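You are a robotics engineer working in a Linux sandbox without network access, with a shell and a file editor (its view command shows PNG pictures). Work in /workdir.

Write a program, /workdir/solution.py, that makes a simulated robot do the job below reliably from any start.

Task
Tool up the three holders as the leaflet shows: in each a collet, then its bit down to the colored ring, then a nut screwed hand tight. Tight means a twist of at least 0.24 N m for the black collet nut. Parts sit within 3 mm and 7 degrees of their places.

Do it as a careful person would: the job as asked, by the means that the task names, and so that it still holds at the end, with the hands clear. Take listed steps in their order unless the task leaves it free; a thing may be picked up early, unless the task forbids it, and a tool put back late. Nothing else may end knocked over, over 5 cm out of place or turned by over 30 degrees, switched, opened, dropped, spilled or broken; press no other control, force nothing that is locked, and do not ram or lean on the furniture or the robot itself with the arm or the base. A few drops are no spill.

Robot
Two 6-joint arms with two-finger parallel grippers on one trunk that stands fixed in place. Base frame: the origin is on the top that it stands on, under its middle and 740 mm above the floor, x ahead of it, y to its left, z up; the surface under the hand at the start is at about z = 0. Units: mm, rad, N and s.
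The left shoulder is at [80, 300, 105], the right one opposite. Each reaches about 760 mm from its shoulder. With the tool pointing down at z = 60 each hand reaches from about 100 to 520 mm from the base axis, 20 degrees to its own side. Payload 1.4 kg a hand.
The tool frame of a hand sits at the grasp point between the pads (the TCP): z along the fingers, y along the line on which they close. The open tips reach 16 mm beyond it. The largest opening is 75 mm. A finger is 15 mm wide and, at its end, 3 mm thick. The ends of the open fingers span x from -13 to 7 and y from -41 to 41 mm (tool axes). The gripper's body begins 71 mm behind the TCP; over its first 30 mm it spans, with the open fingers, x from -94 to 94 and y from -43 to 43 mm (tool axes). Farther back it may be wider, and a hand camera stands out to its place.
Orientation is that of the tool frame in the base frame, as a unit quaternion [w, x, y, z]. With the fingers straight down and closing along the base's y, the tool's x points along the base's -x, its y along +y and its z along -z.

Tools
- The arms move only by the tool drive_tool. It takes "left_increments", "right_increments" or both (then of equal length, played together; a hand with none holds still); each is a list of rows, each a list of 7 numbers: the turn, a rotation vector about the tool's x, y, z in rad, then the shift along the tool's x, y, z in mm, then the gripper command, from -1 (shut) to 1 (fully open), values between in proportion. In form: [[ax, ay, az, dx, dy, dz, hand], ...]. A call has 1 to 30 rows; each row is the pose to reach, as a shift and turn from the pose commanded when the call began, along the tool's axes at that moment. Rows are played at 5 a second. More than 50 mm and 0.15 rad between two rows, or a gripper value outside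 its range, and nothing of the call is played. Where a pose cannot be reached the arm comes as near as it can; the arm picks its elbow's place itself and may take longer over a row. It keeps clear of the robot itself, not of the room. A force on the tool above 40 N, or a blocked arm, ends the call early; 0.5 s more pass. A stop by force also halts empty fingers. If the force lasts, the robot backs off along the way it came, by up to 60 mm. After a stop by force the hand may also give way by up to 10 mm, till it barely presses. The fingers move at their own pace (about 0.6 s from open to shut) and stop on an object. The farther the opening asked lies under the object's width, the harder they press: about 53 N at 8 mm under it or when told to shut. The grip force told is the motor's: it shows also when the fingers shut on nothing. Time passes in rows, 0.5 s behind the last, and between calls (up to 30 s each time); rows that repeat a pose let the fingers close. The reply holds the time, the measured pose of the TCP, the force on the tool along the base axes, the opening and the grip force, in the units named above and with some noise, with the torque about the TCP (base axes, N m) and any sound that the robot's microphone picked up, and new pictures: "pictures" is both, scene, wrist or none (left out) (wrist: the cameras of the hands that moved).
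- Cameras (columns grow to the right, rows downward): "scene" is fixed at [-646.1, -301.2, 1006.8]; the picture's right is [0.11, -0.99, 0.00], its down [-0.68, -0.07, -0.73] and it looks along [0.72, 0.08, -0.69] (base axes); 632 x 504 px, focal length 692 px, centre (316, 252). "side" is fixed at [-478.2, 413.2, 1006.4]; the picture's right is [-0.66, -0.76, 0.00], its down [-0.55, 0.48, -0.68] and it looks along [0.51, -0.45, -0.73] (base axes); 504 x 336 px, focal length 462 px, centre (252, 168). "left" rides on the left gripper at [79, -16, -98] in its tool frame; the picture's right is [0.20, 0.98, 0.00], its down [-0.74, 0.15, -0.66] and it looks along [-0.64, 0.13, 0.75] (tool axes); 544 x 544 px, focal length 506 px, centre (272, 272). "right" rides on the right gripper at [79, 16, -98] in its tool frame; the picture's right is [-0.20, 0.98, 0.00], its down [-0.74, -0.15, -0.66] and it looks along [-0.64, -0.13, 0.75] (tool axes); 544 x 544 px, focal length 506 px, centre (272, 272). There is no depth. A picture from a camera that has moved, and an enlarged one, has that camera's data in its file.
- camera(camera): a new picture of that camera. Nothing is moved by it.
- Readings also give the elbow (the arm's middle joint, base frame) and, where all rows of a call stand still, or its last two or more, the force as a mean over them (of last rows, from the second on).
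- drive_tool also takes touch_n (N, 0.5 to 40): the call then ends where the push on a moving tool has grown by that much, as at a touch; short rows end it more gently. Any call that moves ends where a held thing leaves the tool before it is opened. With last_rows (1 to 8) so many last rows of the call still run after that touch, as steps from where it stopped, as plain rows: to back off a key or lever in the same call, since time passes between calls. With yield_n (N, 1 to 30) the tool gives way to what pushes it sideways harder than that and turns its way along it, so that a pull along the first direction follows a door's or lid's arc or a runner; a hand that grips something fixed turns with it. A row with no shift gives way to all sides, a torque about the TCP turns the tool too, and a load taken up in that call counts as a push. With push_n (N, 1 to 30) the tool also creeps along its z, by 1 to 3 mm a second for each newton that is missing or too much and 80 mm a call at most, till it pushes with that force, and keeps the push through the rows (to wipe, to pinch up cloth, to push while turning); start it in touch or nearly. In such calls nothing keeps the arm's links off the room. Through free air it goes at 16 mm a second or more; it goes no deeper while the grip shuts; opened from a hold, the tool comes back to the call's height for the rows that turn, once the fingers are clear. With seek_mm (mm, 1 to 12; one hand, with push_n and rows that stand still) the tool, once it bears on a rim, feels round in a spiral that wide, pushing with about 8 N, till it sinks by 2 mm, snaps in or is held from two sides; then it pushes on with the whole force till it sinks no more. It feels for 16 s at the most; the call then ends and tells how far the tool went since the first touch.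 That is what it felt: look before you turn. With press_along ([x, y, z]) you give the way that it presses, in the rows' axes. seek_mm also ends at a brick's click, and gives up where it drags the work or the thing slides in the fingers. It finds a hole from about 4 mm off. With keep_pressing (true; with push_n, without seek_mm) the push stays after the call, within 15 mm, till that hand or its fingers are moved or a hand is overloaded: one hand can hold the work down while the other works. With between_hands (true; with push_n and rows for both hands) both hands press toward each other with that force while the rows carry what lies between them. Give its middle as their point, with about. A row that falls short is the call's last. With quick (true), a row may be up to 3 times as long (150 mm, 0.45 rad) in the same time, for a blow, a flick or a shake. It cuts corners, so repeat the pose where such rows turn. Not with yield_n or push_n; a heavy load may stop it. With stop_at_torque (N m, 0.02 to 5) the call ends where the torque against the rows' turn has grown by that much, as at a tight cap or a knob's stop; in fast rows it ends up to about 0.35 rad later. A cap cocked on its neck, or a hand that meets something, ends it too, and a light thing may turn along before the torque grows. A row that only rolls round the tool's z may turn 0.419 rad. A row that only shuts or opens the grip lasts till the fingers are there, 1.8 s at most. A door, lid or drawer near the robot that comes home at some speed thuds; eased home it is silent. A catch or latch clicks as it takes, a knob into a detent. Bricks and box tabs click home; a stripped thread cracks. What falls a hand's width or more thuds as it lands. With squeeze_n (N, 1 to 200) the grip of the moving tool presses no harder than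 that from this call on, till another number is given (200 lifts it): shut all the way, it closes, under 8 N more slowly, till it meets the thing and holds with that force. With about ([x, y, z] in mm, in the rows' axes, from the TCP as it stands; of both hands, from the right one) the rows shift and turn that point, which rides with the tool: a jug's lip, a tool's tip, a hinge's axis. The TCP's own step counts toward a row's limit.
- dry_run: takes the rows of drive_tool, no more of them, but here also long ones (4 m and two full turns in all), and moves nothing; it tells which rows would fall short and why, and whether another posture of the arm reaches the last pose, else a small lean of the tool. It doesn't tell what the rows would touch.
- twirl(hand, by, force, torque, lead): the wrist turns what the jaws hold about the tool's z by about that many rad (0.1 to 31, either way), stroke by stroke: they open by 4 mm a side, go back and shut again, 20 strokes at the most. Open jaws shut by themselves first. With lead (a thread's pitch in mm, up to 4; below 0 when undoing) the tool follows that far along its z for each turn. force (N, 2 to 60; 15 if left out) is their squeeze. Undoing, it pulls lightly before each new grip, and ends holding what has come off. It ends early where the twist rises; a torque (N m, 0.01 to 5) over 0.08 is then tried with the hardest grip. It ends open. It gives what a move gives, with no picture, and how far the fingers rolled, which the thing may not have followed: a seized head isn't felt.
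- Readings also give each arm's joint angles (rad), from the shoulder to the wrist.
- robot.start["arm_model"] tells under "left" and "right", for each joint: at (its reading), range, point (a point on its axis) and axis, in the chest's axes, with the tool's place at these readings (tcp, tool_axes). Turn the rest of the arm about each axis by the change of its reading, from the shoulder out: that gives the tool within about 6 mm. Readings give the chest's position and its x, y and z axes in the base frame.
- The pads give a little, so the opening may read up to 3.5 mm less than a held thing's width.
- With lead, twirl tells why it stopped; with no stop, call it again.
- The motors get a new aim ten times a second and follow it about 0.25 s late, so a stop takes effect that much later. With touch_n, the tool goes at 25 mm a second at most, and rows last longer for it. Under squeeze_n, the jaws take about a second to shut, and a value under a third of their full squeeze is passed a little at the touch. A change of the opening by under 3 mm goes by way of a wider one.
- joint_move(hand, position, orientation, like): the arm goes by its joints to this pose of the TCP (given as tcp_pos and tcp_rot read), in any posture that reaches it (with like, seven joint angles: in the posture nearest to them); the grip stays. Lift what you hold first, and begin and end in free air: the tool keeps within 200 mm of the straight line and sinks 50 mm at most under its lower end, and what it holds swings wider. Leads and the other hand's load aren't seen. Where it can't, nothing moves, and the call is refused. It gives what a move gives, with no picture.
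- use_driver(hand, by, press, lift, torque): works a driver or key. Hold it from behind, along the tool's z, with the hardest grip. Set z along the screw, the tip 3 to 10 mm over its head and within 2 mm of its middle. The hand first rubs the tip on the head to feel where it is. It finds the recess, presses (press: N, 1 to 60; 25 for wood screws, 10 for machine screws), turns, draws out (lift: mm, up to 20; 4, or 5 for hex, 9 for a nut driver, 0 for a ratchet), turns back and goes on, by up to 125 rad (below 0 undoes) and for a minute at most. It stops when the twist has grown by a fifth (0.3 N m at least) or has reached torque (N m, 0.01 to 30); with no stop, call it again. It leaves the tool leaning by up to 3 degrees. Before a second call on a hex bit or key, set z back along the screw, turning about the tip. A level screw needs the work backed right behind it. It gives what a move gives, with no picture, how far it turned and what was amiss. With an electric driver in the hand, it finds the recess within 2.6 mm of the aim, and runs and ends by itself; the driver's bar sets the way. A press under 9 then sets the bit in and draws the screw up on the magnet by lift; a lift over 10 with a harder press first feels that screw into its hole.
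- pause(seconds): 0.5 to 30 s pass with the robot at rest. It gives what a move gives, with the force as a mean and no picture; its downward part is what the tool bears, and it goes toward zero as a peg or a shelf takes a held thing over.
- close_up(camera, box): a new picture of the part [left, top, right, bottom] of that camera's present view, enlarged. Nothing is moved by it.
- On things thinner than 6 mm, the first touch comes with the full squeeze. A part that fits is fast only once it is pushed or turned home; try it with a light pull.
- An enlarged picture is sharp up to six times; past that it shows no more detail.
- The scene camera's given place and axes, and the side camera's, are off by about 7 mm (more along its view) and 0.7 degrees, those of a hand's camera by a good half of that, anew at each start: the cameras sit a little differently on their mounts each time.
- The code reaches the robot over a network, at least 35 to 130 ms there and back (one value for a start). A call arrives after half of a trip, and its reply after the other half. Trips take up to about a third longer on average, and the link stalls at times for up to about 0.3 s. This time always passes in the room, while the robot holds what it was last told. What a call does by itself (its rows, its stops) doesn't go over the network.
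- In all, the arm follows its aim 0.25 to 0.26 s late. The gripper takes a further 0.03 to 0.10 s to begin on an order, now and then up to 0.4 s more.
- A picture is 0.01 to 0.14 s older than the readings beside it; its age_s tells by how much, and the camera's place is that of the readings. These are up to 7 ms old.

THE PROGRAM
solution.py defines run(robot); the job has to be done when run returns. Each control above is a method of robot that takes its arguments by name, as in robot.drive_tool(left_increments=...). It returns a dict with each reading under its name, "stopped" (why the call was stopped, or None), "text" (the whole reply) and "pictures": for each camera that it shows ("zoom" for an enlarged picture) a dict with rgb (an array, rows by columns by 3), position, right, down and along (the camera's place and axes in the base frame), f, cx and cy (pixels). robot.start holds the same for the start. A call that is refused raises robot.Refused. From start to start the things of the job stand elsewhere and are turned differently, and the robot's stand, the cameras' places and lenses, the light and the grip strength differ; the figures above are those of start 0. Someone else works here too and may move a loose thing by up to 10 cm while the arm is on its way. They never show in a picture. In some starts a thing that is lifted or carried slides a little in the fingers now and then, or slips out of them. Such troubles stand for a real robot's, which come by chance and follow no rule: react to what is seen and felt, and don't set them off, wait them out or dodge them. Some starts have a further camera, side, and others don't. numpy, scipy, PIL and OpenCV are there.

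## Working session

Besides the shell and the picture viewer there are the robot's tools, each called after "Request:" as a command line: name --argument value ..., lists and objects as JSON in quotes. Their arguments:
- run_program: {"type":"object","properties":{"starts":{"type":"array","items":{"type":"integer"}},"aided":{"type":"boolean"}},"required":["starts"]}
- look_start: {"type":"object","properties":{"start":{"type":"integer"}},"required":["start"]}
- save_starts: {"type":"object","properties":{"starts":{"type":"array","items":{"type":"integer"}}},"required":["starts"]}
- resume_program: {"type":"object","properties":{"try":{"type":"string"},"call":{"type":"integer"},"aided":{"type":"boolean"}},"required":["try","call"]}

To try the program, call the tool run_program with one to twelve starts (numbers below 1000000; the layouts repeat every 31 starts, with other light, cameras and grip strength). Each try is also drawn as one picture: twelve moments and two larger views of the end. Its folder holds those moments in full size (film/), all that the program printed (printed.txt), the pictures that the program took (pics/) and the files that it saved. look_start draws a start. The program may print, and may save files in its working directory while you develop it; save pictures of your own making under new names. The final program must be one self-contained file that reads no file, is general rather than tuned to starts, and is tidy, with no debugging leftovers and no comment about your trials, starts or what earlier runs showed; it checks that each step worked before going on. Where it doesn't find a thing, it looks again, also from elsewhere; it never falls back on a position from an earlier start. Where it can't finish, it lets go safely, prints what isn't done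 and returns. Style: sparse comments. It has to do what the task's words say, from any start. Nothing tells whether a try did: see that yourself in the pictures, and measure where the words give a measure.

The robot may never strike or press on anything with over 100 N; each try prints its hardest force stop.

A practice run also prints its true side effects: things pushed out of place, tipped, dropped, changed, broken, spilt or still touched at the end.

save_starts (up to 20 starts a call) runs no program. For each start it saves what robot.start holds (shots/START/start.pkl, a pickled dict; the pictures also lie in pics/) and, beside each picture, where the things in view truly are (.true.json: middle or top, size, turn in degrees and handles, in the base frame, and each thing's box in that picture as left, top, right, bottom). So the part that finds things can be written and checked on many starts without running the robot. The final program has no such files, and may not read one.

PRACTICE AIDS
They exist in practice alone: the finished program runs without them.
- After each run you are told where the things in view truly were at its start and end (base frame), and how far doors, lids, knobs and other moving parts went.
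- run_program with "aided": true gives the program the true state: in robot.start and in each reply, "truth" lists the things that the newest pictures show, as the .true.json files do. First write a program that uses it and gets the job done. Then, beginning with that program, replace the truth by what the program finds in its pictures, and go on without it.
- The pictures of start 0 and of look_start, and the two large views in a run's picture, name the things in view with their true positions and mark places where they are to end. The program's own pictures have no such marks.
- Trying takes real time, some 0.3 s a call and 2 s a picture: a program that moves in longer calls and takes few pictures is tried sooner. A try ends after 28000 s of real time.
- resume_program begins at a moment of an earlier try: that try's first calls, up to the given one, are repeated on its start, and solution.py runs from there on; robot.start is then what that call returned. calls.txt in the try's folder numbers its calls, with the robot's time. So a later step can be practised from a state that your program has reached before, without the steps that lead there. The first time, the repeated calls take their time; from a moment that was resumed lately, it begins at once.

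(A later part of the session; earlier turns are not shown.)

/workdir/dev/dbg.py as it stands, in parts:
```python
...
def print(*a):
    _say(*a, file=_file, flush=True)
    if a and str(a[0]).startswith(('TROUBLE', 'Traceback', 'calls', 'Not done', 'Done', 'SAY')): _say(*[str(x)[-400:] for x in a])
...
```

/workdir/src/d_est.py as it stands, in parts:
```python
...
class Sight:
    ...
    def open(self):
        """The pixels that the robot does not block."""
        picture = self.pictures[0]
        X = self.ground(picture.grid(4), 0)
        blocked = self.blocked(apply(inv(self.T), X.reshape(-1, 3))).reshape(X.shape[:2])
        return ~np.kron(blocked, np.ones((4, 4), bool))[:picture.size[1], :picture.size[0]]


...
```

```bash
cd /workdir && cat src/h_job.py; cat dev/dbg.py; cat dev/x8.py; cat dev/t9.py; cat dev/lib.py dev/tile.py
```

```text
# ---------------------------------------------------------------- the job

def done(stop):
    if stop:
        raise Trouble(stop)


class Job(Bench):

    def move(self, arm, goal, opening=None, look=True):
        """Takes an arm through the air to joint positions."""
        if goal is None:
            raise Trouble('a pose is out of reach')
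        corners = route(arm, goal, max(arm.opening, opening or 0, arm.gap))
        way = [q for a, b in zip(corners, corners[1:]) for q in [*np.linspace(a, b, 2 + int(travel(a, b) / 32))[1:], b]]
        done(arm.follow(way, opening=opening, look=look))

    def park(self, arm):
        self.move(arm, resting_place(arm), look=False)
        arm.at_work = False

    def go(self, arm, goal, opening=None, look=True):
        """Like move, with the other arm out of the way first."""
        if goal is not None:
            X, radii = arm.spheres(np.linspace(arm.q, goal, 12), 75)
            if arm.other.at_work or (gaps(X, arm.other.outline()[3:]) - radii).min() < 60 and abs(arm.other.q[1] + 0.6) > 0.1:
                self.park(arm.other)
        arm.at_work = True
        self.move(arm, goal, opening, look)

    def look_at(self, arms, X, worth):
        """Takes a hand to where its camera shows most of some points, and takes in what it shows."""
        for _, arm, q in sorted((view for arm in arms for view in viewpoints(arm, X, worth * (1 if arm.side > 0 else 0.4))),
                                key=lambda view: -view[0]):
            try:
                self.go(arm, q, 75)
            except Trouble:
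                continue
            return self.review(arm.sight())

    def search(self, found, views=10):
        """Looks from one place after another until found() holds."""
        for view in range(views):
            if view % 3 == 1 and not found():
                for camera in self.cameras:
                    self.review(camera.sight())
            if found():
                break
            worth = self.unseen * np.exp(-(norm(CELLS - (self.rack.T[:3, 3] if self.rack else (350, 0, 0)), axis=1) / 420) ** 2)
            worth *= apply(inv(self.leaflet.T), CELLS)[:, 1] < 0
            likely = np.argsort(-worth)[:450]
            self.look_at(self.arms if view > 3 else self.arms[:1], CELLS[likely], worth[likely])
        return found()

    def acquaint(self, arm):
        """Shows an arm the rack, which tells how far off its readings are."""
        for view in range(4):
            if arm in self.rack.seen_by and (self.order or view == 3):
                return
            X = apply(self.rack.T, [(x + dx, y, z) for x in HOLDER_X for dx in (-25, 25) for y, z in ((-45, 15), (0, 85))])
            self.look_at([arm], X, RNG.uniform(0.5, 1, len(X)))
        if arm not in self.rack.seen_by:
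            raise Trouble('the hand does not see the rack')

    def plan(self, parts, x):
        """The best part to take to a holder, how to pick it up, and how and where to put it down."""
        kind, ways = parts[0].kind, list(itertools.product(self.arms, TILTS))
        into = [holder_stance(arm, tilt, kind, x) for arm, tilt in ways]
        outs = {part: [table_stance(arm, tilt, kind, part.T, [part.body]) for arm, tilt in ways] for part in parts}
        plans = [(a.cost + b.cost, part, a, b, None) for part in parts for a, b in zip(outs[part], into)]
        if min(plan[0] for plan in plans) > 3.5 and kind.foot == 0:
            for spot in self.spots(10):
                there = [table_stance(arm, tilt, kind, pose(spot)) for arm, tilt in ways]
                onward = 2.5 + min(a.cost + b.cost for a, b in zip(there, into))
                plans += [(a.cost + b.cost + onward, part, a, b, spot) for part in parts for a, b in zip(outs[part], there)]
        return min(plans, key=lambda plan: plan[0])

    def spots(self, count):
        """Free places on the table."""
        X = CELLS[self.bare & (norm(CELLS - self.rack.T[:3, 3], axis=1) < 330)]
        X = X[norm(X[:, None] - CELLS[~self.bare], axis=2).min(1) > 40]
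        for thing in self.things:
            for body in thing.bodies:
                X = X[body.distance(apply(inv(thing.T), X)) > 55]
        return RNG.permutation(X)[:count] * (1, 1, 0)

    def locate(self, sight, part):
        """Where a part's origin is as a sight shows it."""
        T = sight.find(part.support, part.body.at + part.middle)
        if T is None:
            if part in self.loose:
                self.forget(part)
            self.seek(sight)
            raise Trouble(f'the {part.kind.name} is not where it was')
        return apply(T, part.body.at + part.middle) - part.T[:3, :3] @ part.middle

    def pick(self, part, stance):
        arm, kind = stance.arm, part.kind
        hold, rest = grasp(kind, part.T, stance.yaw, stance.tilt), part.T[:3, :3]
        self.go(arm, arm.joints(shifted(hold, part.T[:3, 3] + 70 * away(hold))), wide(kind))
        sight = arm.sight()
        self.seek_parts(sight)
        at = self.locate(sight, part)
        done(arm.glide(shifted(hold, at + 28 * away(hold)), look=True))
        at = self.locate(arm.sight(), part)
        arm.settle(shifted(hold, at + 28 * away(hold)), PAD, 2, 4)
        done(arm.glide(shifted(hold, at), 6))
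        arm.settle(shifted(hold, at), PAD, 1, 1.2)
        part.in_hand = inv(arm.tool) @ pose(at, rest)
        part.in_hand[1, 3] = 0
        done(arm.grip(0))
        if not -4.5 < arm.gap - kind.width < 2.5:
            arm.grip(wide(kind))
            arm.glide(shifted(hold, at + 70 * away(hold)))
            raise Trouble(f'the fingers missed the {kind.name}')
        self.take(part)
        arm.held = part
        done(arm.glide(shifted(arm.tool, UP * (6 - 1.1 * kind.foot)), 4, relax=False))
        done(arm.glide(shifted(arm.tool, 60 * away(hold))))

    def upright(self, arm, yaw, tilt, point, target):
        """The tool's pose at which the held part is upright and a point of its axis is at a target."""
        R, in_hand = downward(yaw, tilt), arm.held.in_hand
        R = between(R @ in_hand[:3, 2], UP) @ R
        return pose(target - R @ apply(in_hand, UP * point), R)

    def aim(self, sight, x):
        """The foot of a holder's axis, as a sight shows the holder and what is in it."""
        height = min(self.top(x), 100)
        T = sight.find(self.rack, (x, 0, height - 10), 0.45)
        if T is None:
            raise Trouble('the rack does not show')
        fit = sight.fit_near(self.stack(x)[-2:], T, (x, 0, height), (0.7, 0.7, 0.7, 0.003, 0.003, 0.003), self.rack)
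        return apply(sight.T @ fit.T if fit.score > 0.5 and fit.count > 60 else T, (x, 0, height)) - UP * height

    def insert(self, stance, x):
        """Lowers the held part into a holder, and gives the foot of that holder's axis."""
        arm, kind, top = stance.arm, stance.arm.held.kind, self.top(x)
        foot, entry = apply(self.rack.T, (x, 0, 0)), top - kind.lead

        def at(height):
            return self.upright(arm, stance.yaw, stance.tilt, kind.lead, foot + UP * (height + kind.lead))

        def lead():
            return apply(arm.held.in_hand, UP * kind.lead)

        def height():
            return (apply(arm.tool, lead()) - foot)[2] - kind.lead

        hovers = (arm.joints(at(top - kind.foot + extra)) for extra in (20, 15, 10, 7))
        self.go(arm, next((q for q in hovers if q is not None), None))
        for attempt in range(10):
            sight = arm.sight()
            sight.zoom([foot + UP * 62, apply(arm.tool @ arm.held.in_hand, UP * kind.top) + UP * 8], 70)
            arm.inspect(sight)
            foot = self.aim(sight, x)
            miss = apply(arm.tool, lead()) - foot - UP * (top + 3)
            if abs(miss[2]) > 3:
                done(arm.glide(at(entry + 3), 5))
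            if norm(miss[:2]) > 3 * kind.play or abs(miss[2]) > 3:
                arm.settle(at(entry + 3), lead(), kind.play)
                continue
            arm.settle(at(entry + 3), lead(), kind.play)
            done(arm.glide(at(entry - 8), 2))
            if height() < entry - 3.5:
                done(arm.glide(at(kind.seat - 4), 3))
                if height() < kind.seat + 3.5:
                    return foot
            done(arm.glide(at(entry + 3), 3))
        raise Trouble(f'the {kind.name} does not go in')

    def release(self, arm, support, at):
        part, opening = arm.held, arm.held.kind.width + 16
        arm.held = None
        part.put(support, at)
        done(arm.grip(opening))
        done(arm.glide(shifted(arm.tool, 45 * away(arm.tool)), 8, look=True))
        return part

    def set_down(self, stance, spot):
        arm, kind = stance.arm, stance.arm.held.kind
        at = partial(self.upright, arm, stance.yaw, stance.tilt, 0)
        self.go(arm, arm.joints(at(spot + UP * 40)))
        sight = arm.sight()
        arm.inspect(sight)
        done(arm.glide(at(spot + UP * 8), 8))
        done(arm.glide(at(spot - UP * 4), 2))
        support = Thing(self.estimate, [], (*apply(arm.tool, arm.held.in_hand[:3, 3])[:2], 0))
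        self.estimate.put(support, self.estimate[support], (4, 4, 0.01))
        self.things.append(support)
        self.loose.append(arm.held)
        self.locate(arm.sight() if self.release(arm, support, (0, 0, 0)) else None, self.loose[-1])

    def measure(self, arm, x):
        """How far above its place the uppermost part in a holder sits."""
        part, sight = self.fitted[x][-1], arm.sight()
        sight.zoom(apply(self.rack.T, [(x, 0, 50), (x, 0, self.top(x) + 8)]), 70)
        pivot = part.body.at + UP * min(part.kind.top, 21 if part.kind.foot else 31)
        T = sight.find(self.rack, (x, 0, 60), 0.4)
        if T is None:
            raise Trouble('the rack does not show')
        into = np.kron(np.eye(2), inv(sight.T)[:3, :3])
        others = [body for body in self.rack.bodies if body is not part.body]

        def covered(Y):
            X = apply(sight.T, Y)
            return sight.covered(X, self.rack) | hidden(others, apply(inv(T), X), apply(inv(T), sight.T[:3, 3]))

        fit = sight.fit([part.body], inv(sight.T) @ T, pivot, into @ np.diag([0.4, 0.4, 4, 0.01, 0.01, 0.001]), covered)
        return (apply(inv(T) @ sight.T @ fit.T, pivot) - pivot)[2] if fit.score > 0.45 else None

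    def stroke(self, arm, poses):
        """Turns the held nut through some poses; gives the angle turned, and whether the nut is tight."""
        start = arm.tool

        def turned():
            return -rotvec(arm.tool[:3, :3] @ start[:3, :3].T)[2] % (2 * math.pi)

        Q = list(itertools.takewhile(lambda q: q is not None, (arm.joints(T, 0.02) for T in poses)))
        stop = arm.follow(Q, relax=False, stop_at_torque=0.4)
        print('   stroke', len(Q), 'turned', turned(), 'M', arm.moment, 'F', arm.force, stop)
        if stop and 'torque' in stop:
            here, axis = arm.tool, apply(arm.tool, PAD)
            for lead in np.arange(0.08, 0.6, 0.06):
                q = arm.joints(about(axis, rz(-lead)) @ here, 0.01)
                if q is None:
                    break
                done(arm.play([q] * 3))
                print('   push', lead, turned(), arm.moment, arm.force)
                if arm.moment[2] > 0.8:
                    return turned(), True
        else:
            done(stop)
        return turned(), False

    def screw(self, x, arm, turned):
        """Turns a nut stroke by stroke till it is tight."""
        ranges = {hand: stroke_range(hand, x) for hand in self.arms}
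        arm = max(self.arms, key=lambda hand: ranges[hand][0] * (2 if hand is arm else 1))
        merit, tilt, yaws = ranges[arm]
        if not merit:
            raise Trouble('there is no room to turn the nut')
        self.acquaint(arm)
        nut, foot = self.fitted[x][-1], apply(self.rack.T, (x, 0, 0))

        def at(yaw, sunk=0.):
            return shifted(grasp(NUT, np.eye(4), yaw, tilt), foot + UP * (max(NUT_TIGHT, NUT.seat - PITCH * turned / 6.28) - sunk))

        self.go(arm, arm.joints(shifted(at(yaws[0]), 35 * away(at(yaws[0])))), 54)
        foot = self.aim(arm.sight(), x)
        done(arm.glide(at(yaws[0]), 6))
        while turned < 7 * 6.28:
            arm.settle(at(yaws[0]), PAD, 2, 2.5, 4)
            done(arm.grip(0))
            if not -4.5 < arm.gap - NUT.width < 2.5:
                raise Trouble('the fingers missed the nut')
            angle, tight = self.stroke(arm, [at(yaw, 2) for yaw in yaws[1:]])
            turned += angle if angle < 6 else 0
            done(arm.grip(54))
            if tight:
                break
            done(arm.follow([arm.joints(at(yaw), -0.02) for yaw in yaws[::-1] if yaw > yaws[0] - angle - 0.01]))
        print('turns', turned / 6.28)
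        done(arm.glide(shifted(arm.tool, 45 * away(arm.tool)), 8, look=True))
        nut.put(self.rack, (x, 0, NUT_TIGHT))
        print('nut height', self.measure(arm, x))

    def bring(self, kind, x):
        """One try at putting a part into a holder; it may get only as far as a better place on the table."""
        if kind.foot:
            parts = [self.bits[kind.name.split()[0]]]
        else:
            self.search(lambda: self.count(kind) >= 3, 4)
            self.search(lambda: any(part.kind is kind for part in self.loose))
            parts = [part for part in self.loose if part.kind is kind]
        if not parts:
            raise Trouble(f'no {kind.name} is to be found')
        cost, part, out, into, spot = self.plan(parts, x)
        print('PLAN', kind.name, x, cost, part.p, out[1].name, np.degrees([out.tilt, out.yaw, into.yaw]), spot)
        if cost == math.inf:
            raise Trouble(f'the {kind.name} is out of reach')
        arm = out.arm
        self.acquaint(arm)
        self.pick(part, out)
        if spot is not None:
            return self.set_down(into, spot)
        foot = self.insert(into, x)
        turned = 0
        if kind is NUT:
            turned, _ = self.stroke(arm, [self.upright(arm, into.yaw - angle, into.tilt, 0, foot + UP * (NUT.seat - 3))
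                                          for angle in np.arange(0.12, 1.3 if into.tilt < 0.3 else 0.55, 0.12)])
        self.fitted[x].append(part)
        self.release(arm, self.rack, (x, 0, kind.seat))
        print('height', self.measure(arm, x))
        if kind is NUT:
            self.screw(x, arm, turned)

    def work(self):
        for camera in self.cameras:
            self.seek(camera.sight(self.robot.start['pictures'][camera.name]))
        for arm in self.arms:
            self.review(arm.sight())
        if not self.leaflet:
            raise Trouble('the leaflet does not stand clear of the work')
        if not self.search(lambda: self.rack):
            raise Trouble('the rack is not to be found')
        self.acquaint(self.arms[0])
        if not self.search(lambda: self.stand):
            raise Trouble('the bits are not to be found')
        self.search(lambda: self.count(COLLET) + self.count(NUT) >= 6, 5)
        print('ORDER', self.order, self.patches, [(part.kind.name, part.p) for part in self.loose])
        for stage in range(3):
            for x, colour in zip(HOLDER_X, self.order or COLOURS):
                for attempt in range(5):
                    try:
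                        self.bring((COLLET, BITS[colour], NUT)[stage], x)
                    except Trouble as trouble:
                        print('TROUBLE', trouble)
                        if any(arm.held for arm in self.arms):
                            raise
                    if len(self.fitted[x]) > stage:
                        break
                else:
                    raise Trouble('too many tries')
        for arm in self.arms:
            if arm.at_work:
                self.park(arm)


def run(robot):
    Job(robot).work()


# ================================================================ practice-only logging
import pickle, time as _time, traceback
np.set_printoptions(precision=2, suppress=True, linewidth=200)
LOG = []
_say = print
_file = open('log.txt', 'w')
def print(*a):
    _say(*a, file=_file, flush=True)
    if a and str(a[0]).startswith(('TROUBLE', 'Traceback', 'calls', 'Not done', 'Done', 'SAY')): _say(*[str(x)[-400:] for x in a])
NOTES = []


def overlay(pic, fits, label=''):
    im = (255 * (pic.rgb / 255.) ** .75).astype(np.uint8)
    for F in fits:
        uv, n, _ = F.project(pic, F.outline())
        if not len(uv): continue
        d, w = pic.nearest_edge(uv, n, 2)
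        for p, g in zip(uv, (abs(d) < 1.2) & (w > .3)):
            cv2.circle(im, tuple(np.round((p - .5) * 16).astype(int)), 13, (0, 255, 0) if g else (255, 0, 255), -1, cv2.LINE_AA, 4)
    cv2.putText(im, label, (5, 30), 0, .5, (255, 255, 0)); return im


class Spy:
    def __init__(s, robot):
        s._r, s.start, s.Refused, s.n, s.t = robot, robot.start, robot.Refused, 0, 0.

    def __getattr__(s, name):
        def call(**kw):
            s.n += 1
            try:
                r = getattr(s._r, name)(**kw)
            except s.Refused as e:
                print('  REFUSED', s.n, name, e); raise
            s.t = r.get('time', s.t)
            LOG.append((s.n, name, kw, {k: v for k, v in r.items() if k != 'pictures'}))
            extra = [l for l in r['text'].split('\n') if l and not l.startswith(('time', 'left_', 'right_', 'chest'))]
            if name not in ('dry_run', 'camera', 'close_up') and (r['stopped'] or any('picture' not in l.lower() and 'joints allow' not in l and 'its own' not in l for l in extra)): print('  !!', s.n, name, r['stopped'] or [l for l in extra if 'joints allow' not in l])
            return r
        return call


_fit = Sight.fit
def _logged_fit(self, bodies, guess, pivot, spread, covered):
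    F = _fit(self, bodies, guess, pivot, spread, covered)
    n = self.bench.robot.n; k = len(NOTES); NOTES.append(0)
    d = difference(F.T, guess, pivot)
    print(f'   fit#{k} call {n} nb={len(bodies)} score {F.score:.2f} n {F.count} moved', d[:3], np.degrees(d[3:]), '|u| %.1f' % norm(F.u))
    cv2.imwrite(f'fit{k:03d}_{n:03d}.jpg', np.hstack([overlay(p, [F], f'#{k} call {n} {F.score:.2f}') for p in self.pictures])[..., ::-1], [1, 85])
    return F
Sight.fit = _logged_fit
_run = run
def run(robot):
    spy = Spy(robot)
    try:
        _run(spy)
    except Exception:
        print(traceback.format_exc())
    finally:
        print('calls', spy.n, 'time', spy.t)
        pickle.dump(LOG, open('log.pkl', 'wb'))

_depth = [0]
def _trace(cls, name):
    f = getattr(cls, name)
    def g(self, *a, **k):
        r = self.robot
        print('  ' * _depth[0] + f'> {name} call {r.n} t {r.t:.0f}'); _depth[0] += 1
        try: return f(self, *a, **k)
        finally: _depth[0] -= 1
    setattr(cls, name, g)
for _n in 'park look_at acquaint pick insert release set_down measure screw'.split(): _trace(Job, _n)
_settle = Arm.settle
def _logged_settle(self, goal, point, *a, **k):
    n = self.robot.n; m0 = apply(self.tool, point) - apply(goal, point); ok = _settle(self, goal, point, *a, **k)
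    print('      settle', ok, self.robot.n - n, m0, '->', apply(self.tool, point) - apply(goal, point)); return ok
Arm.settle = _logged_settle
_glide = Arm.glide
def _logged_glide(self, goal, *a, **k):
    r = _glide(self, goal, *a, **k); print('      glide', self.robot.n, goal[:3, 3], 'err', self.tool[:3, 3] - goal[:3, 3], 'F', self.force, 'gap', self.gap); return r
Arm.glide = _logged_glide
_inspect = Arm.inspect
def _logged_inspect(self, sight):
    _inspect(self, sight); H = self.held.in_hand; print('      in hand', apply(H, UP * (self.held.kind.low + 5)), 'axis', H[:3, 2])
Arm.inspect = _logged_inspect
_follow = Arm.follow
FOLLOWS = []
def _logged_follow(self, way, *a, **k):
    q0 = self.q; r = _follow(self, way, *a, **k); LOG.append((-1, 'follow', dict(q0=q0, way=np.array(way), q=self.q, k=k, F=self.force), {'stopped': r})); return r
Arm.follow = _logged_follow


def run(robot):
    B = Job(robot); A = B.arms[0]
    B.move(A, np.array([0, -0.3, 2.0, 1.3, 1.57, 0]), look=False)
    out = []
    for k in range(4000):
        h = RNG.uniform(-.6, 1.7); r = RNG.uniform(90, 380)
        T = pose(A.foot + (r * math.cos(h), r * math.sin(h), RNG.uniform(15, 160)), downward(h + RNG.uniform(-1.9, 1.9), RNG.uniform(-.7, 1.3)))
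        q = inverse(1, T, .06)
        if q is None: continue
        X, rad = A.spheres(q, 60); X = X[0]
        own = (norm(X[LINK_COUNT:, None] - X[None, :3], axis=-1) - rad[:3] - rad[LINK_COUNT:, None]).min()
        ped = (from_cylinder(X - A.foot, 50, -20, 130) - rad)[8:].min(); mast = (gaps(X, MAST) - rad).min()
        if not 5 < min(own, ped, mast) < 85: continue
        S = inv(A.command) @ T
        rep = robot.dry_run(right_increments=[[*rotvec(S[:3, :3]).tolist(), *S[:3, 3].tolist(), 1]])
        out.append((q, own, ped, mast, rep['text']))
        if len(out) >= 400: break
    pickle.dump(out, open('dry.pkl', 'wb'))
# offline planning check on true places
from lib import *
from truth import *
class Fake:
    def __init__(s,S): s.start=S
def true_bench(s,cls=Bench):
    Tr=truth(s);B=cls(Fake(start(s)));E=B.estimate
    def thing(bodies,x,y,yaw):
        t=Thing(E,bodies,(x,y,yaw));B.things.append(t);t.seen_by=set(B.arms);return t
    L=[t for t in Tr if 'leaflet' in t['name']][0];B.leaflet=thing([Card()],*L['centre'][:2],math.radians(L['yaw']))
    b=[t for t in Tr if 'drill' in t['name']][0];yaw=math.radians(b['yaw']);c=np.array(b['centre'],float)
    B.stand=thing(STAND,*c[:2],yaw);B.rack=thing(RACK,*(c+rz(yaw)@(270,-50,0))[:2],yaw)
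    for col,x in zip(('red','blue','green'),SLOT_X): B.bits[col]=Part(BITS[col]).put(B.stand,(x,0,RING_IN_STAND))
    for t in Tr:
        k={'spring collet':COLLET,'black collet nut':NUT}.get(t['name'])
        if k: B.loose.append(Part(k).put(thing([],*t['centre'][:2],0)))
    sp=np.vstack([a.outline() for a in B.arms]);B.depth=max(425,(apply(inv(B.rack.T),sp[:,:3])[:,1]+sp[:,3]).max()+25)
    B.order=COLOURS
    return B
def fs(s): return 'none' if s.cost==math.inf else f'{s.arm.name[0]} t{math.degrees(s.tilt):.0f} y{math.degrees(s.yaw):.0f} c{s.cost:.1f}'
if __name__=='__main__':
  for s in list(map(int,sys.argv[1:])) or [s for s in SS if s<31 and s!=5]+[33,35]:
    t0=time.time();B=true_bench(s);print('==',s,'depth',round(B.depth),'start room',[B.clearance(a,a.q,75).round() for a in B.arms],'park',[(resting_place(a)[0],B.clearance(a,resting_place(a),75).round()) for a in B.arms])
    for stage in range(3):
        out=''
        for x,col in zip(HOLDER_X,COLOURS):
            kind=[COLLET,BITS[col],NUT][stage]
            part=B.bits[col] if stage==1 else min([p for p in B.loose if p.kind is kind],key=lambda p:norm(p.p-B.rack.T[:3,3]))
            P=[table_stance(a,t,kind,part.T,[part.body]) for a in B.arms for t in TILTS];H=[holder_stance(a,t,kind,x) for a in B.arms for t in TILTS]
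            p,h=min(zip(P,H),key=lambda ph:ph[0].cost+ph[1].cost)
            if p.cost+h.cost==math.inf: out+=f' | RELAY {part.p[:2].round()} {fs(min(P,key=lambda s:s.cost))} -> {fs(min(H,key=lambda s:s.cost))}'
            else: out+=f' | {"HARD " if p.cost+h.cost>3 else ""}{fs(p)} -> y{math.degrees(h.yaw):.0f} c{h.cost:.1f}'
            B.take(part)
            if stage==2:
                for a in B.arms:
                    m,t,run=stroke_range(a,x)
                    if m: out+=f' [{a.name[0]} t{math.degrees(t):.0f} {math.degrees(run[0]-run[-1]):.0f}]'
            B.fitted[x].append(part.put(B.rack,(x,0,kind.seat)))
        print(out)
    print(f'{time.time()-t0:.1f}s',flush=True)
import sys,glob,pickle,os,json,time
sys.path[:0]=['/workdir/dev','/tmp']
for _f in sorted(glob.glob('/workdir/src/[a-y]_*.py')): exec(compile(open(_f).read(),_f,'exec'))
import plot
np.set_printoptions(precision=3,suppress=True,linewidth=170)
def start(s): return pickle.load(open(f'/workdir/shots/{s}/start.pkl','rb'))
def overlay(pic,fits,label='',gamma=.75,scale=1):
    im=(255*(pic.rgb/255.)**gamma).astype(np.uint8);im=cv2.resize(im,None,fx=scale,fy=scale,interpolation=cv2.INTER_CUBIC)
    for F in fits:
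        uv,n,_=F.project(pic,F.outline())
        if not len(uv): continue
        d,w=pic.nearest_edge(uv,n,2)
        for p,g in zip(uv,(abs(d)<1.2)&(w>.3)): cv2.circle(im,tuple(np.round((p*scale-.5)*16).astype(int)),14,(0,255,0) if g else (255,0,255),-1,cv2.LINE_AA,4)
    cv2.putText(im,label,(5,15),0,.5,(255,255,0));return im
def bundle(P,names,items,reaches,damp=.3):
    """items: (make(P)->bodies, fit, pictures)"""
    for reach in reaches:
        n=len(names);H=np.eye(n)*damp;b=np.zeros(n);sc=[];cache={}
        for make,F,pics in items:
            if make not in cache: cache[make]=(make(P),[make({**P,a:P[a]+1e-4}) for a in names])
            F.bodies,var=cache[make];F.refine(pics,(reach,));sc.append(F.score)
            T=F.T;eye=inv(T)[:3,3];ed=lambda B:np.vstack([x.edges(eye) for x in B]);E=ed(F.bodies)
            v=~hidden(F.bodies,E[:,:3],eye)
            if F.covered: v&=~F.covered(apply(T,E[:,:3]))
            D=[ed(B) for B in var];D=[(d if d.shape==E.shape else E)[v] for d in D];E=E[v]
            Hs=np.zeros((n+6,n+6));bs=np.zeros(n+6)
            for pic in pics:
                k=pic.shows(apply(T,E[:,:3]));uv,nn,J=F.project(pic,E)
                if not len(uv): continue
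                d,w=pic.nearest_edge(uv,nn,reach);w=w/(1+(d/(.6*reach))**2)**2
                A=np.hstack([np.array([((pic.pixel(apply(T,x[k,:3]))-uv)*nn).sum(1)*1e4 for x in D]).T,(J*nn[:,None]).sum(2)])
                Hs+=A.T@(A*w[:,None]);bs+=A.T@(w*d)
            Hs[n:,n:]+=2*np.eye(6);bs[n:]-=2*F.u;K=Hs[:n,n:]@inv(Hs[n:,n:])
            H+=Hs[:n,:n]-K@Hs[n:,:n];b+=bs[:n]-K@bs[n:]
        dx=np.linalg.solve(H,b)
        for a,d in zip(names,dx): P[a]+=d
        print(reach,np.mean(sc).round(3),np.min(sc).round(2),abs(dx).max().round(3))
    print({a:(round(float(P[a]),2),round(float(s),2)) for a,s in zip(names,np.sqrt(np.diag(inv(H)))*.5)})
    for make,F,pics in items: F.bodies=make(P);F.refine(pics,(2,2))
    print(np.array([F.score for _,F,_ in items]).round(2))
def shot(run,name):
    j=json.load(open(f'/workdir/runs/{run}/pics/{name}.json'));j['rgb']=cv2.imread(f'/workdir/runs/{run}/pics/{name}.png')[...,::-1].copy();return j
import sys,glob
from PIL import Image,ImageDraw
def tile(fs,out,n=3,size=None):
    ims=[Image.open(f).convert('RGB') for f in fs]
    if size: ims=[im.resize((int(im.width*size/max(im.size)),int(im.height*size/max(im.size))),Image.LANCZOS) for im in ims]
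    w=max(i.width for i in ims);h=max(i.height for i in ims)
    W=Image.new('RGB',(w*min(n,len(ims)),h*((len(ims)+n-1)//n)))
    for i,(im,f) in enumerate(zip(ims,fs)):
        ImageDraw.Draw(im).text((4,4),f.split('/')[-1][:-4],fill=(255,255,0));W.paste(im,(w*(i%n),h*(i//n)))
    W.save(out)
if __name__=='__main__':
    a=sys.argv;tile(a[4:],a[1],int(a[2]),int(a[3]) or None)
```

View /workdir/start0/pics/000_scene.png

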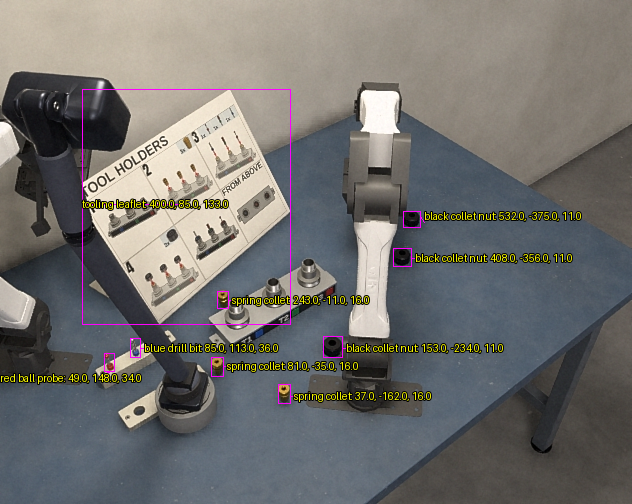

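```bash
cd /workdir && cat > dev/t12.py <<'E'
from lib import *
D=pickle.load(open('/workdir/runs/016_start12/dry.pkl','rb'))
import collections,re
print(collections.Counter(re.sub(r'[-\d.]+','#',d[4])[:200] for d in D).most_common(12))
for d in sorted(D,key=lambda d:min(d[1:4])):
    t=d[4]
    if 'body' in t or 'itself' in t: print(d[0].round(2),np.round(d[1:4]),t[:150].replace('\n',' '))
E
cd dev && python3 t12.py | cut -c1-260 | head -120
```

```text
[('every row is in reach', 339), ("right hand would fall short: row # (row #: the arm would meet the robot's body; short by # mm and # rad; no clear posture reaches the last pose from here; it does with the tool turned by [#, #, #] rad", 29), ("right hand woul
[-0.49 -0.96  2.39  1.45  1.   -1.13] [ 17.   5. 141.] right hand would fall short: row 1 (row 1: the arm would meet the robot's body; short by 26.0 mm and 0.244 rad; another posture of the arm reaches the
[1.44 0.17 1.77 1.39 1.41 0.67] [132. 160.   5.] right hand would fall short: row 1 (row 1: the arm would meet the robot's body; short by 4.0 mm and 0.017 rad; no clear posture reaches the last pose 
[1.23 0.52 1.72 1.36 1.3  0.49] [118. 170.   6.] right hand would fall short: row 1 (row 1: the arm would meet the robot's body; short by 4.0 mm and 0.017 rad; no clear posture reaches the last pose 
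[ 1.71 -0.42  2.59 -0.06  1.99  0.24] [161. 121.   6.] right hand would fall short: row 1 (row 1: the arm would meet the robot's body; short by 23.0 mm and 0.087 rad; no clear posture reaches the last pose
[-1.34 -0.22  2.5   1.33  1.1   0.73] [ 27.   6. 229.] right hand would fall short: row 1 (row 1: the arm would meet the robot's body; short by 11.0 mm and 0.244 rad; no clear posture reaches the last pose
[ 2.01 -0.08  2.46  0.9   2.02 -1.25] [106.  85.   7.] right hand would fall short: row 1 (row 1: the arm would meet the robot's body; short by 159.0 mm and 1.71 rad; no clear posture reaches the last pose
[ 1.67 -0.49  2.68  1.03  1.77 -1.16] [55.  7. 78.] right hand would fall short: row 1 (row 1: the arm would meet the robot's body; short by 84.0 mm and 1.204 rad; no clear posture reaches the last pose
[ 0.09 -0.67  2.42  1.45  0.91 -1.67] [ 29.   7. 200.] right hand would fall short: row 1 (row 1: the arm would meet the robot's body; short by 9.0 mm and 0.122 rad; no clear posture reaches the last pose 
[ 1.46 -0.64  2.5   0.99  1.31 -0.72] [35.  7. 82.] right hand would fall short: row 1 (row 1: the arm would meet the robot's body; short by 129.0 mm and 1.152 rad; another posture of the arm reaches th
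[ 0.41 -0.87  2.73  0.51  1.62  0.05] [ 67.   8. 211.] right hand would fall short: row 1 (row 1: the arm would meet the robot's body; short by 45.0 mm and 0.279 rad; no clear posture reaches the last pose
[ 0.16 -1.26  2.94  0.39  1.26 -0.17] [ 73.   8. 224.] right hand would fall short: row 1 (row 1: the arm would meet the robot's body; short by 60.0 mm and 0.611 rad; another posture of the arm reaches the
[ 0.55 -0.6   2.64  1.05  1.71  1.22] [ 56.   9. 117.] right hand would fall short: row 1 (row 1: the arm would meet the robot's body; short by 40.0 mm and 0.157 rad; no clear posture reaches the last pose
[ 1.75 -0.16  2.35  1.31  1.75 -0.45] [10. 21. 26.] right hand would fall short: row 1 (row 1: the arm would meet the robot's body; short by 35.0 mm and 0.401 rad; no clear posture reaches the last pose
[ 0.65 -1.04  2.83  0.67  2.05  0.52] [ 65.  10. 174.] right hand would fall short: row 1 (row 1: the arm would meet the robot's body; short by 53.0 mm and 0.297 rad; no clear posture reaches the last pose
[-0.44 -0.59  2.39  1.4   1.44  1.18] [ 27.  11. 175.] right hand would fall short: row 1 (row 1: the arm would meet the robot's body; short by 4.0 mm and 0.07 rad; no clear posture reaches the last pose f
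[ 1.54 -0.13  2.17  0.91  1.55 -0.13] [58. 63. 12.] right hand would fall short: row 1 (row 1: the arm would meet the robot's body; short by 8.0 mm and 0.035 rad; no clear posture reaches the last pose 
[ 1.48 -0.76  2.43  1.27  1.79  0.81] [ 40.  12. 125.] right hand would fall short: row 1 (row 1: the arm would meet the robot's body; short by 5.0 mm and 0.017 rad; another posture of the arm reaches the 
[-0.17 -0.73  2.39  1.32  1.39 -0.82] [ 24.  12. 202.] right hand would fall short: row 1 (row 1: the arm would meet the robot's body; short by 4.0 mm and 0.017 rad; no clear posture reaches the last pose 
[ 1.51 -0.74  2.37  0.95  1.51 -0.1 ] [18. 12. 76.] right hand would fall short: row 1 (row 1: the arm would meet the robot's body; short by 75.0 mm and 0.489 rad; another posture of the arm reaches the
[ 2.   -0.69  2.67  1.09  2.2   1.45] [53. 13. 89.] right hand would fall short: row 1 (row 1: the arm would meet the robot's body; short by 82.0 mm and 0.244 rad; no clear posture reaches the last pose
[ 2.04 -0.21  2.12  1.47  2.04 -1.08] [76. 84. 13.] right hand would fall short: row 1 (row 1: the arm would meet the robot's body; short by 114.0 mm and 1.484 rad; another posture of the arm reaches th
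[ 2.02 -0.62  2.41  1.36  2.08  1.6 ] [40. 13. 88.] right hand would fall short: row 1 (row 1: the arm would meet the robot's body; short by 72.0 mm and 0.157 rad; no clear posture reaches the last pose
[ 1.24 -0.64  2.38  1.36  1.32 -1.4 ] [ 35.  13. 120.] right hand would fall short: row 1 (row 1: the arm would meet the robot's body; short by 48.0 mm and 0.681 rad; no clear posture reaches the last pose
[ 1.9  -1.18  2.98  0.39  2.1   0.35] [68. 14. 34.] right hand would fall short: row 1 (row 1: the arm would meet the robot's body; short by 205.0 mm and 1.117 rad; no clear posture reaches the last pos
[ 1.64  0.08  2.27  1.26  1.82 -0.45] [27. 48. 14.] right hand would fall short: row 1 (row 1: the arm would meet the robot's body; short by 45.0 mm and 0.506 rad; no clear posture reaches the last pose
[-0.59 -0.9   2.99  0.39  0.41 -0.88] [ 61.  14. 126.] right hand would fall short: row 1 (row 1: the arm would meet the robot's body; short by 64.0 mm and 0.838 rad; another posture of the arm reaches the
[ 1.57  0.37  1.6   1.17  1.55 -1.27] [205. 249.  15.] right hand would fall short: row 1 (row 1: the arm would meet the robot's body; short by 35.0 mm and 0.262 rad; no clear posture reaches the last pose
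[ 0.82 -0.54  2.45  1.43  0.8  -1.85] [ 39.  15. 105.] right hand would fall short: row 1 (row 1: the arm would meet the robot's body; short by 39.0 mm and 0.454 rad; no clear posture reaches the last pose
[ 1.41 -0.    2.3   1.29  1.46  0.23] [16. 30. 44.] right hand would fall short: row 1 (row 1: the arm would meet the robot's body; short by 70.0 mm and 0.367 rad; no clear posture reaches the last pose
[ 2.24 -1.23  2.93  0.54  2.35  0.51] [62. 17. 41.] right hand would fall short: row 1 (row 1: the arm would meet the robot's body; short by 209.0 mm and 1.169 rad; another posture of the arm reaches th
[ 1.51  0.25  1.72  1.14  1.4  -1.37] [200. 226.  17.] right hand would fall short: row 1 (row 1: the arm would meet the robot's body; short by 14.0 mm and 0.105 rad; no clear posture reaches the last pose
[ 0.81 -0.56  2.56  1.17  1.84  1.67] [56. 18. 97.] right hand would fall short: row 1 (row 1: the arm would meet the robot's body; short by 43.0 mm and 0.227 rad; no clear posture reaches the last pose
[ 0.81 -0.47  2.54  0.65  1.43 -0.31] [ 56.  18. 144.] right hand would fall short: row 1 (row 1: the arm would meet the robot's body; short by 77.0 mm and 0.471 rad; no clear posture reaches the last pose
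[ 1.87 -1.17  2.92  0.26  1.85  0.13] [85. 38. 18.] right hand would fall short: row 1 (row 1: the arm would meet the robot's body; short by 217.0 mm and 1.239 rad; no clear posture reaches the last pos
[ 1.54 -0.49  2.51  0.58  1.42 -0.25] [70. 36. 18.] right hand would fall short: row 1 (row 1: the arm would meet the robot's body; short by 192.0 mm and 1.169 rad; another posture of the arm reaches th
[-0.89 -0.95  2.78  0.5   0.94 -0.51] [84. 18. 77.] right hand would fall short: row 1 (row 1: the arm would meet the robot's body; short by 59.0 mm and 0.419 rad; no clear posture reaches the last pose
[ 0.45 -0.58  2.5   1.25  2.13  1.63] [ 52.  19. 171.] right hand would fall short: row 1 (row 1: the arm would meet the robot's body; short by 7.0 mm and 0.087 rad; no clear posture reaches the last pose 
[ 1.4  -0.84  2.72  0.67  1.92  0.47] [74. 19. 91.] right hand would fall short: row 1 (row 1: the arm would meet the robot's body; short by 107.0 mm and 0.471 rad; another posture of the arm reaches th
[ 0.38 -0.66  2.58  1.09  1.18 -1.22] [ 58.  19. 177.] right hand would fall short: row 1 (row 1: the arm would meet the robot's body; short by 18.0 mm and 0.227 rad; no clear posture reaches the last pose
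[-0.66 -0.53  2.56  0.7   1.31 -0.54] [ 61.  21. 166.] right hand would fall short: row 1 (row 1: the arm would meet the robot's body; short by 38.0 mm and 0.087 rad; another posture of the arm reaches the
[ 1.55 -0.07  2.53  1.1   1.99 -0.73] [44. 22. 38.] right hand would fall short: row 1 (row 1: the arm would meet the robot's body; short by 26.0 mm and 0.384 rad; no clear posture reaches the last pose
[ 1.42 -0.44  2.54  1.08  1.55  0.57] [41. 24. 71.] right hand would fall short: row 1 (row 1: the arm would meet the robot's body; short by 129.0 mm and 0.454 rad; no clear posture reaches the last pos
[ 1.37 -1.06  2.83  0.35  1.61  0.02] [88. 26. 56.] right hand would fall short: row 1 (row 1: the arm would meet the robot's body; short by 162.0 mm and 0.977 rad; no clear posture reaches the last pos
[ 1.95 -0.87  2.89  0.51  2.09  0.61] [71. 28. 44.] right hand would fall short: row 1 (row 1: the arm would meet the robot's body; short by 211.0 mm and 0.96 rad; another posture of the arm reaches the
[ 1.61 -0.49  2.38  0.95  1.34 -0.62] [46. 28. 53.] right hand would fall short: row 1 (row 1: the arm would meet the robot's body; short by 136.0 mm and 1.1 rad; another posture of the arm reaches the 
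[ 1.41 -0.51  2.49  1.11  1.61  0.67] [52. 30. 85.] right hand would fall short: row 1 (row 1: the arm would meet the robot's body; short by 40.0 mm and 0.122 rad; no clear posture reaches the last pose
[ 0.69 -0.78  2.53  0.89  0.73 -0.92] [ 72.  30. 107.] right hand would fall short: row 1 (row 1: the arm would meet the robot's body; short by 106.0 mm and 0.942 rad; another posture of the arm reaches th
[ 1.16 -0.77  2.73  0.14  0.97 -0.31] [121.  75.  31.] right hand would fall short: row 1 (row 1: the arm would meet the robot's body; short by 189.0 mm and 1.222 rad; another posture of the arm reaches th
[ 2.42  0.02  2.49  1.07  1.95 -0.66] [39. 31. 68.] right hand would fall short: row 1 (row 1: the arm would meet the robot's body; short by 178.0 mm and 2.112 rad; no clear posture reaches the last pos
[ 2.08 -0.08  2.52  1.13  2.14 -0.86] [60. 36. 43.] right hand would fall short: row 1 (row 1: the arm would meet the robot's body; short by 53.0 mm and 0.785 rad; no clear posture reaches the last pose
[ 0.35 -1.01  2.77  0.47  0.46 -0.62] [ 87.  37. 132.] right hand would fall short: row 1 (row 1: the arm would meet the robot's body; short by 116.0 mm and 1.065 rad; another posture of the arm reaches th
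[ 0.89 -0.16  2.5   1.03  1.33  0.79] [72. 37. 93.] right hand would fall short: row 1 (row 1: the arm would meet the robot's body; short by 55.0 mm and 0.122 rad; no clear posture reaches the last pose
[ 2.3  -1.1   2.83  0.58  2.73  0.7 ] [69. 38. 59.] right hand would fall short: row 1 (row 1: the arm would meet the robot's body; short by 114.0 mm and 0.646 rad; another posture of the arm reaches th
[ 1.84 -0.43  2.38  1.14  1.51 -0.95] [64. 48. 45.] right hand would fall short: row 1 (row 1: the arm would meet the robot's body; short by 33.0 mm and 0.367 rad; no clear posture reaches the last pose
[ 0.77 -0.35  2.57  1.12  0.67 -1.81] [70. 46. 82.] right hand would fall short: row 1 (row 1: the arm would meet the robot's body; short by 12.0 mm and 0.122 rad; no clear posture reaches the last pose
[-0.26 -0.62  2.78  0.63  0.41 -1.19] [ 73.  46. 194.] right hand would fall short: row 1 (row 1: the arm would meet the robot's body; short by 68.0 mm and 0.855 rad; another posture of the arm reaches the
[ 1.04 -0.73  2.89  0.06  1.16 -0.3 ] [101.  47.  59.] right hand would fall short: row 1 (row 1: the arm would meet the robot's body; short by 187.0 mm and 1.152 rad; no clear posture reaches the last pos
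[ 0.45 -0.8   2.86  0.14  0.96 -0.4 ] [ 99.  51. 171.] right hand would fall short: row 1 (row 1: the arm would meet the robot's body; short by 101.0 mm and 0.785 rad; another posture of the arm reaches th
[ 2.28 -0.22  2.34  1.23  2.01 -1.12] [72. 64. 52.] right hand would fall short: row 1 (row 1: the arm would meet the robot's body; short by 153.0 mm and 1.623 rad; another posture of the arm reaches th
[ 1.26 -0.37  2.46  1.01  1.67  1.2 ] [86. 56. 73.] right hand would fall short: row 1 (row 1: the arm would meet the robot's body; short by 20.0 mm and 0.0 rad; another posture of the arm reaches the l
```

```bash
cd /workdir && grep -v "fit#" runs/015_start0/log.txt | cut -c1-330 | head -90
```

```text
grep: runs/015_start0/log.txt: No such file or directory
```

```bash
cd /workdir && cat > dev/t12.py <<'E'
from lib import *
D=pickle.load(open('/workdir/runs/016_start12/dry.pkl','rb'))
import collections,re
for k,v in collections.Counter(re.sub(r'[-\d.]+','#',d[4]) for d in D).most_common(12): print(v,k)
ok=np.array([d[1:4] for d in D if 'every row' in d[4]])
for c,n in enumerate(('own','ped','mast')):
    o=ok[np.argsort(ok[:,c])[:14]];print(n,o[:,c].round())
E
cd dev && python3 t12.py | cut -c1-420 | head -120
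```

```text
339 every row is in reach
29 right hand would fall short: row # (row #: the arm would meet the robot's body; short by # mm and # rad; no clear posture reaches the last pose from here; it does with the tool turned by [#, #, #] rad about the base axes)
21 right hand would fall short: row # (row #: the arm would meet the robot's body; short by # mm and # rad; another posture of the arm reaches the last pose)
10 right hand would fall short: row # (row #: the arm would meet the robot's body; short by # mm and # rad; no clear posture reaches the last pose from here)
1 right hand would fall short: row # (row #: joint # at its end (# is at the shoulder); short by # mm and # rad; another posture of the arm reaches the last pose)
own [ 5.  7.  8.  8. 10. 14. 15. 16. 16. 18. 20. 21. 21. 23.]
ped [ 5.  6. 10. 14. 15. 16. 17. 17. 20. 20. 23. 24. 24. 25.]
mast [ 5.  9. 12. 12. 13. 13. 13. 14. 14. 14. 16. 17. 18. 18.]
```

```bash
cd /workdir && ls runs/015_start0 | head -20; grep -v "fit#" runs/015_start0/printed.txt | cut -c1-330 | head -70; cat runs/015_start0/calls.txt | tail -20 | cut -c1-200
```

```text
calls.txt
film
film.png
fit000_000.jpg
fit001_000.jpg
fit002_000.jpg
fit003_000.jpg
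fit004_001.jpg
fit005_002.jpg
fit006_003.jpg
fit007_004.jpg
fit008_005.jpg
fit009_006.jpg
fit010_007.jpg
fit011_008.jpg
fit012_009.jpg
fit013_010.jpg
fit014_010.jpg
fit015_010.jpg
fit016_012.jpg
> acquaint call 10 t 0
  > look_at call 10 t 0
ORDER ['blue', 'green', 'red'] [[0.31 0.   0.  ]
 [0.   0.31 0.  ]
 [0.   0.   0.31]] [('collet', array([248.52, -15.31,  15.5 ])), ('collet', array([ 86.37, -38.85,  15.5 ])), ('collet', array([  42.09, -164.92,   15.5 ])), ('nut', array([ 537.56, -379.45,   10.5 ])), ('nut', array([ 412.93, -360.05,   10.5 ])), ('nut', array([ 158.3 , -237.61,   10.5 ]))]
PLAN collet -85 0.0036506129349139806 [248.52 -15.31  15.5 ] right [ 8. 60. 60.] None
> acquaint call 12 t 12
> pick call 12 t 12
      glide 14 [246.67 -18.31  66.96] err [-2.2  -1.03  1.43] F [-0.1  0.2  0.9] gap 52.8
      settle True 1 [-1.9  -1.77  0.91] -> [-1.23 -0.19  0.71]
      glide 16 [247.4  -16.09  38.83] err [-1.63 -1.38 -0.41] F [0.9 0.4 0.2] gap 52.8
      settle True 1 [-1.71 -1.46 -0.43] -> [ 0.31  0.15 -0.33]
      glide 19 [247.37 -15.71  44.49] err [-2.07 -2.11 -4.6 ] F [ 0.8 -0.5 -3.6] gap 18.9
      glide 20 [243.21 -21.45  99.75] err [ 0.54  0.28 -4.92] F [-0.5 -2.  -1.6] gap 18.9
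> insert call 20 t 28
      in hand [-0.03  0.48 12.07] axis [-0.13 -0.01 -0.99]
      glide 23 [184.93 -58.72 119.63] err [ 0.15 -1.69 -2.53] F [ 0.4  0.2 -1.2] gap 18.9
      settle True 1 [-0.12 -2.14 -2.55] -> [-0.04  0.56  0.53]
  !! 25 camera None ['taken']
      in hand [-0.06  0.48 12.08] axis [-0.13 -0.01 -0.99]
      settle True 0 [-0.4  -0.11  0.97] -> [-0.4  -0.11  0.97]
      glide 27 [185.24 -58.04 108.28] err [-0.53 -1.35 -0.45] F [-1.4 -1.6 -1. ] gap 18.9
      glide 28 [185.24 -58.04  91.78] err [0.19 0.11 3.85] F [0.3 1.7 3.7] gap 18.5
> release call 28 t 40
      glide 30 [183.93 -60.57 140.66] err [ 0.59  0.86 -2.68] F [ 0.1  0.6 -1. ] gap 36.8
> measure call 30 t 43
height 0.10134983768440975
PLAN collet 0 0.044004472530930434 [  41.55 -164.87   15.5 ] right [ 8. 60. 48.] None
> acquaint call 31 t 43
> pick call 31 t 43
  !! 33 drive_tool None ["right hand out of reach, approached as far as the arm can: row 3 (row 3: the arm would meet the robot's body; short by 17.0 mm and 0.0 rad)", "right joints allow a turn about the tool's z of: [0.0, -0.524]"]
      glide 33 [  40.82 -168.02   66.63] err [ 0.85 -2.3  15.71] F [-1.1 -0.4  2.3] gap 53.5
TROUBLE the arm fell short
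PLAN collet 0 0.042288866639467924 [  42.29 -164.79   15.5 ] right [ 8. 60. 48.] None
> acquaint call 33 t 50
> pick call 33 t 50
  !! 36 drive_tool None ["right hand out of reach, approached as far as the arm can: row 2 (row 2: the arm would meet the robot's body; short by 4.0 mm and 0.0 rad)", "right joints allow a turn about the tool's z of: [0.0, -0.524]"]
      glide 36 [  41.03 -168.16   66.89] err [-1.88 -4.09 15.66] F [-2.6 -1.6  2.8] gap 53.5
TROUBLE the arm fell short
PLAN collet 0 0.04189778680058684 [  42.48 -164.81   15.5 ] right [ 8. 60. 48.] None
> acquaint call 36 t 54
> pick call 36 t 54
  !! 39 drive_tool None ["right hand out of reach, approached as far as the arm can: row 2 (row 2: the arm would meet the robot's body; short by 4.0 mm and 0.0 rad)", "right joints allow a turn about the tool's z of: [0.0, -0.524]"]
      glide 39 [  41.59 -167.88   66.74] err [-1.84 -3.1  16.18] F [-2.7  0.3  3.7] gap 53.5
TROUBLE the arm fell short
PLAN collet 0 0.0415415277780104 [  42.63 -164.79   15.5 ] right [ 8. 60. 48.] None
> acquaint call 39 t 58
> pick call 39 t 58
  !! 42 drive_tool None ["right hand out of reach, approached as far as the arm can: row 3 (row 3: the arm would meet the robot's body; short by 16.0 mm and 0.0 rad)", "right joints allow a turn about the tool's z of: [0.175, -0.524]"]
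      glide 42 [  41.11 -168.1    66.63] err [-0.5  -0.72 15.66] F [-2.8 -0.3  2.2] gap 53.5
TROUBLE the arm fell short
PLAN collet 0 0.04144760157021288 [  42.68 -164.81   15.5 ] right [ 8. 60. 48.] None
> acquaint call 42 t 63
> pick call 42 t 63
  !! 45 drive_tool None ["right hand out of reach, approached as far as the arm can: row 2 (row 2: the arm would meet the robot's body; short by 4.0 mm and 0.0 rad)", "right joints allow a turn about the tool's z of: [0.175, -0.524]"]
      glide 45 [  41.07 -168.05   66.7 ] err [-0.67 -4.75 15.94] F [-2.3 -0.1  2.9] gap 53.5
TROUBLE the arm fell short
Traceback (most recent call last):
  File "solution.py", line 1737, in run
    _run(spy)
    ~~~~^^^^^
  File "solution.py", line 1684, in run
    Job(robot).work()
    ~~~~~~~~~~~~~~~^^
  File "solution.py", line 1677, in work
    raise Trouble('too many tries')
<run_path>.Trouble: too many tries

calls 45 time 66.8
26 34.4 s close_up
27 37.3 s drive_tool
28 39.6 s drive_tool
29 40.6 s drive_tool
30 42.9 s drive_tool
31 43.0 s close_up
32 48.1 s drive_tool
33 49.5 s drive_tool
34 51.0 s joint_move
35 52.6 s drive_tool
36 53.9 s drive_tool
37 55.3 s joint_move
38 56.9 s drive_tool
39 58.1 s drive_tool
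40 59.5 s joint_move
41 61.2 s drive_tool
42 62.7 s drive_tool
43 64.0 s joint_move
44 65.6 s drive_tool
45 66.8 s drive_tool
```

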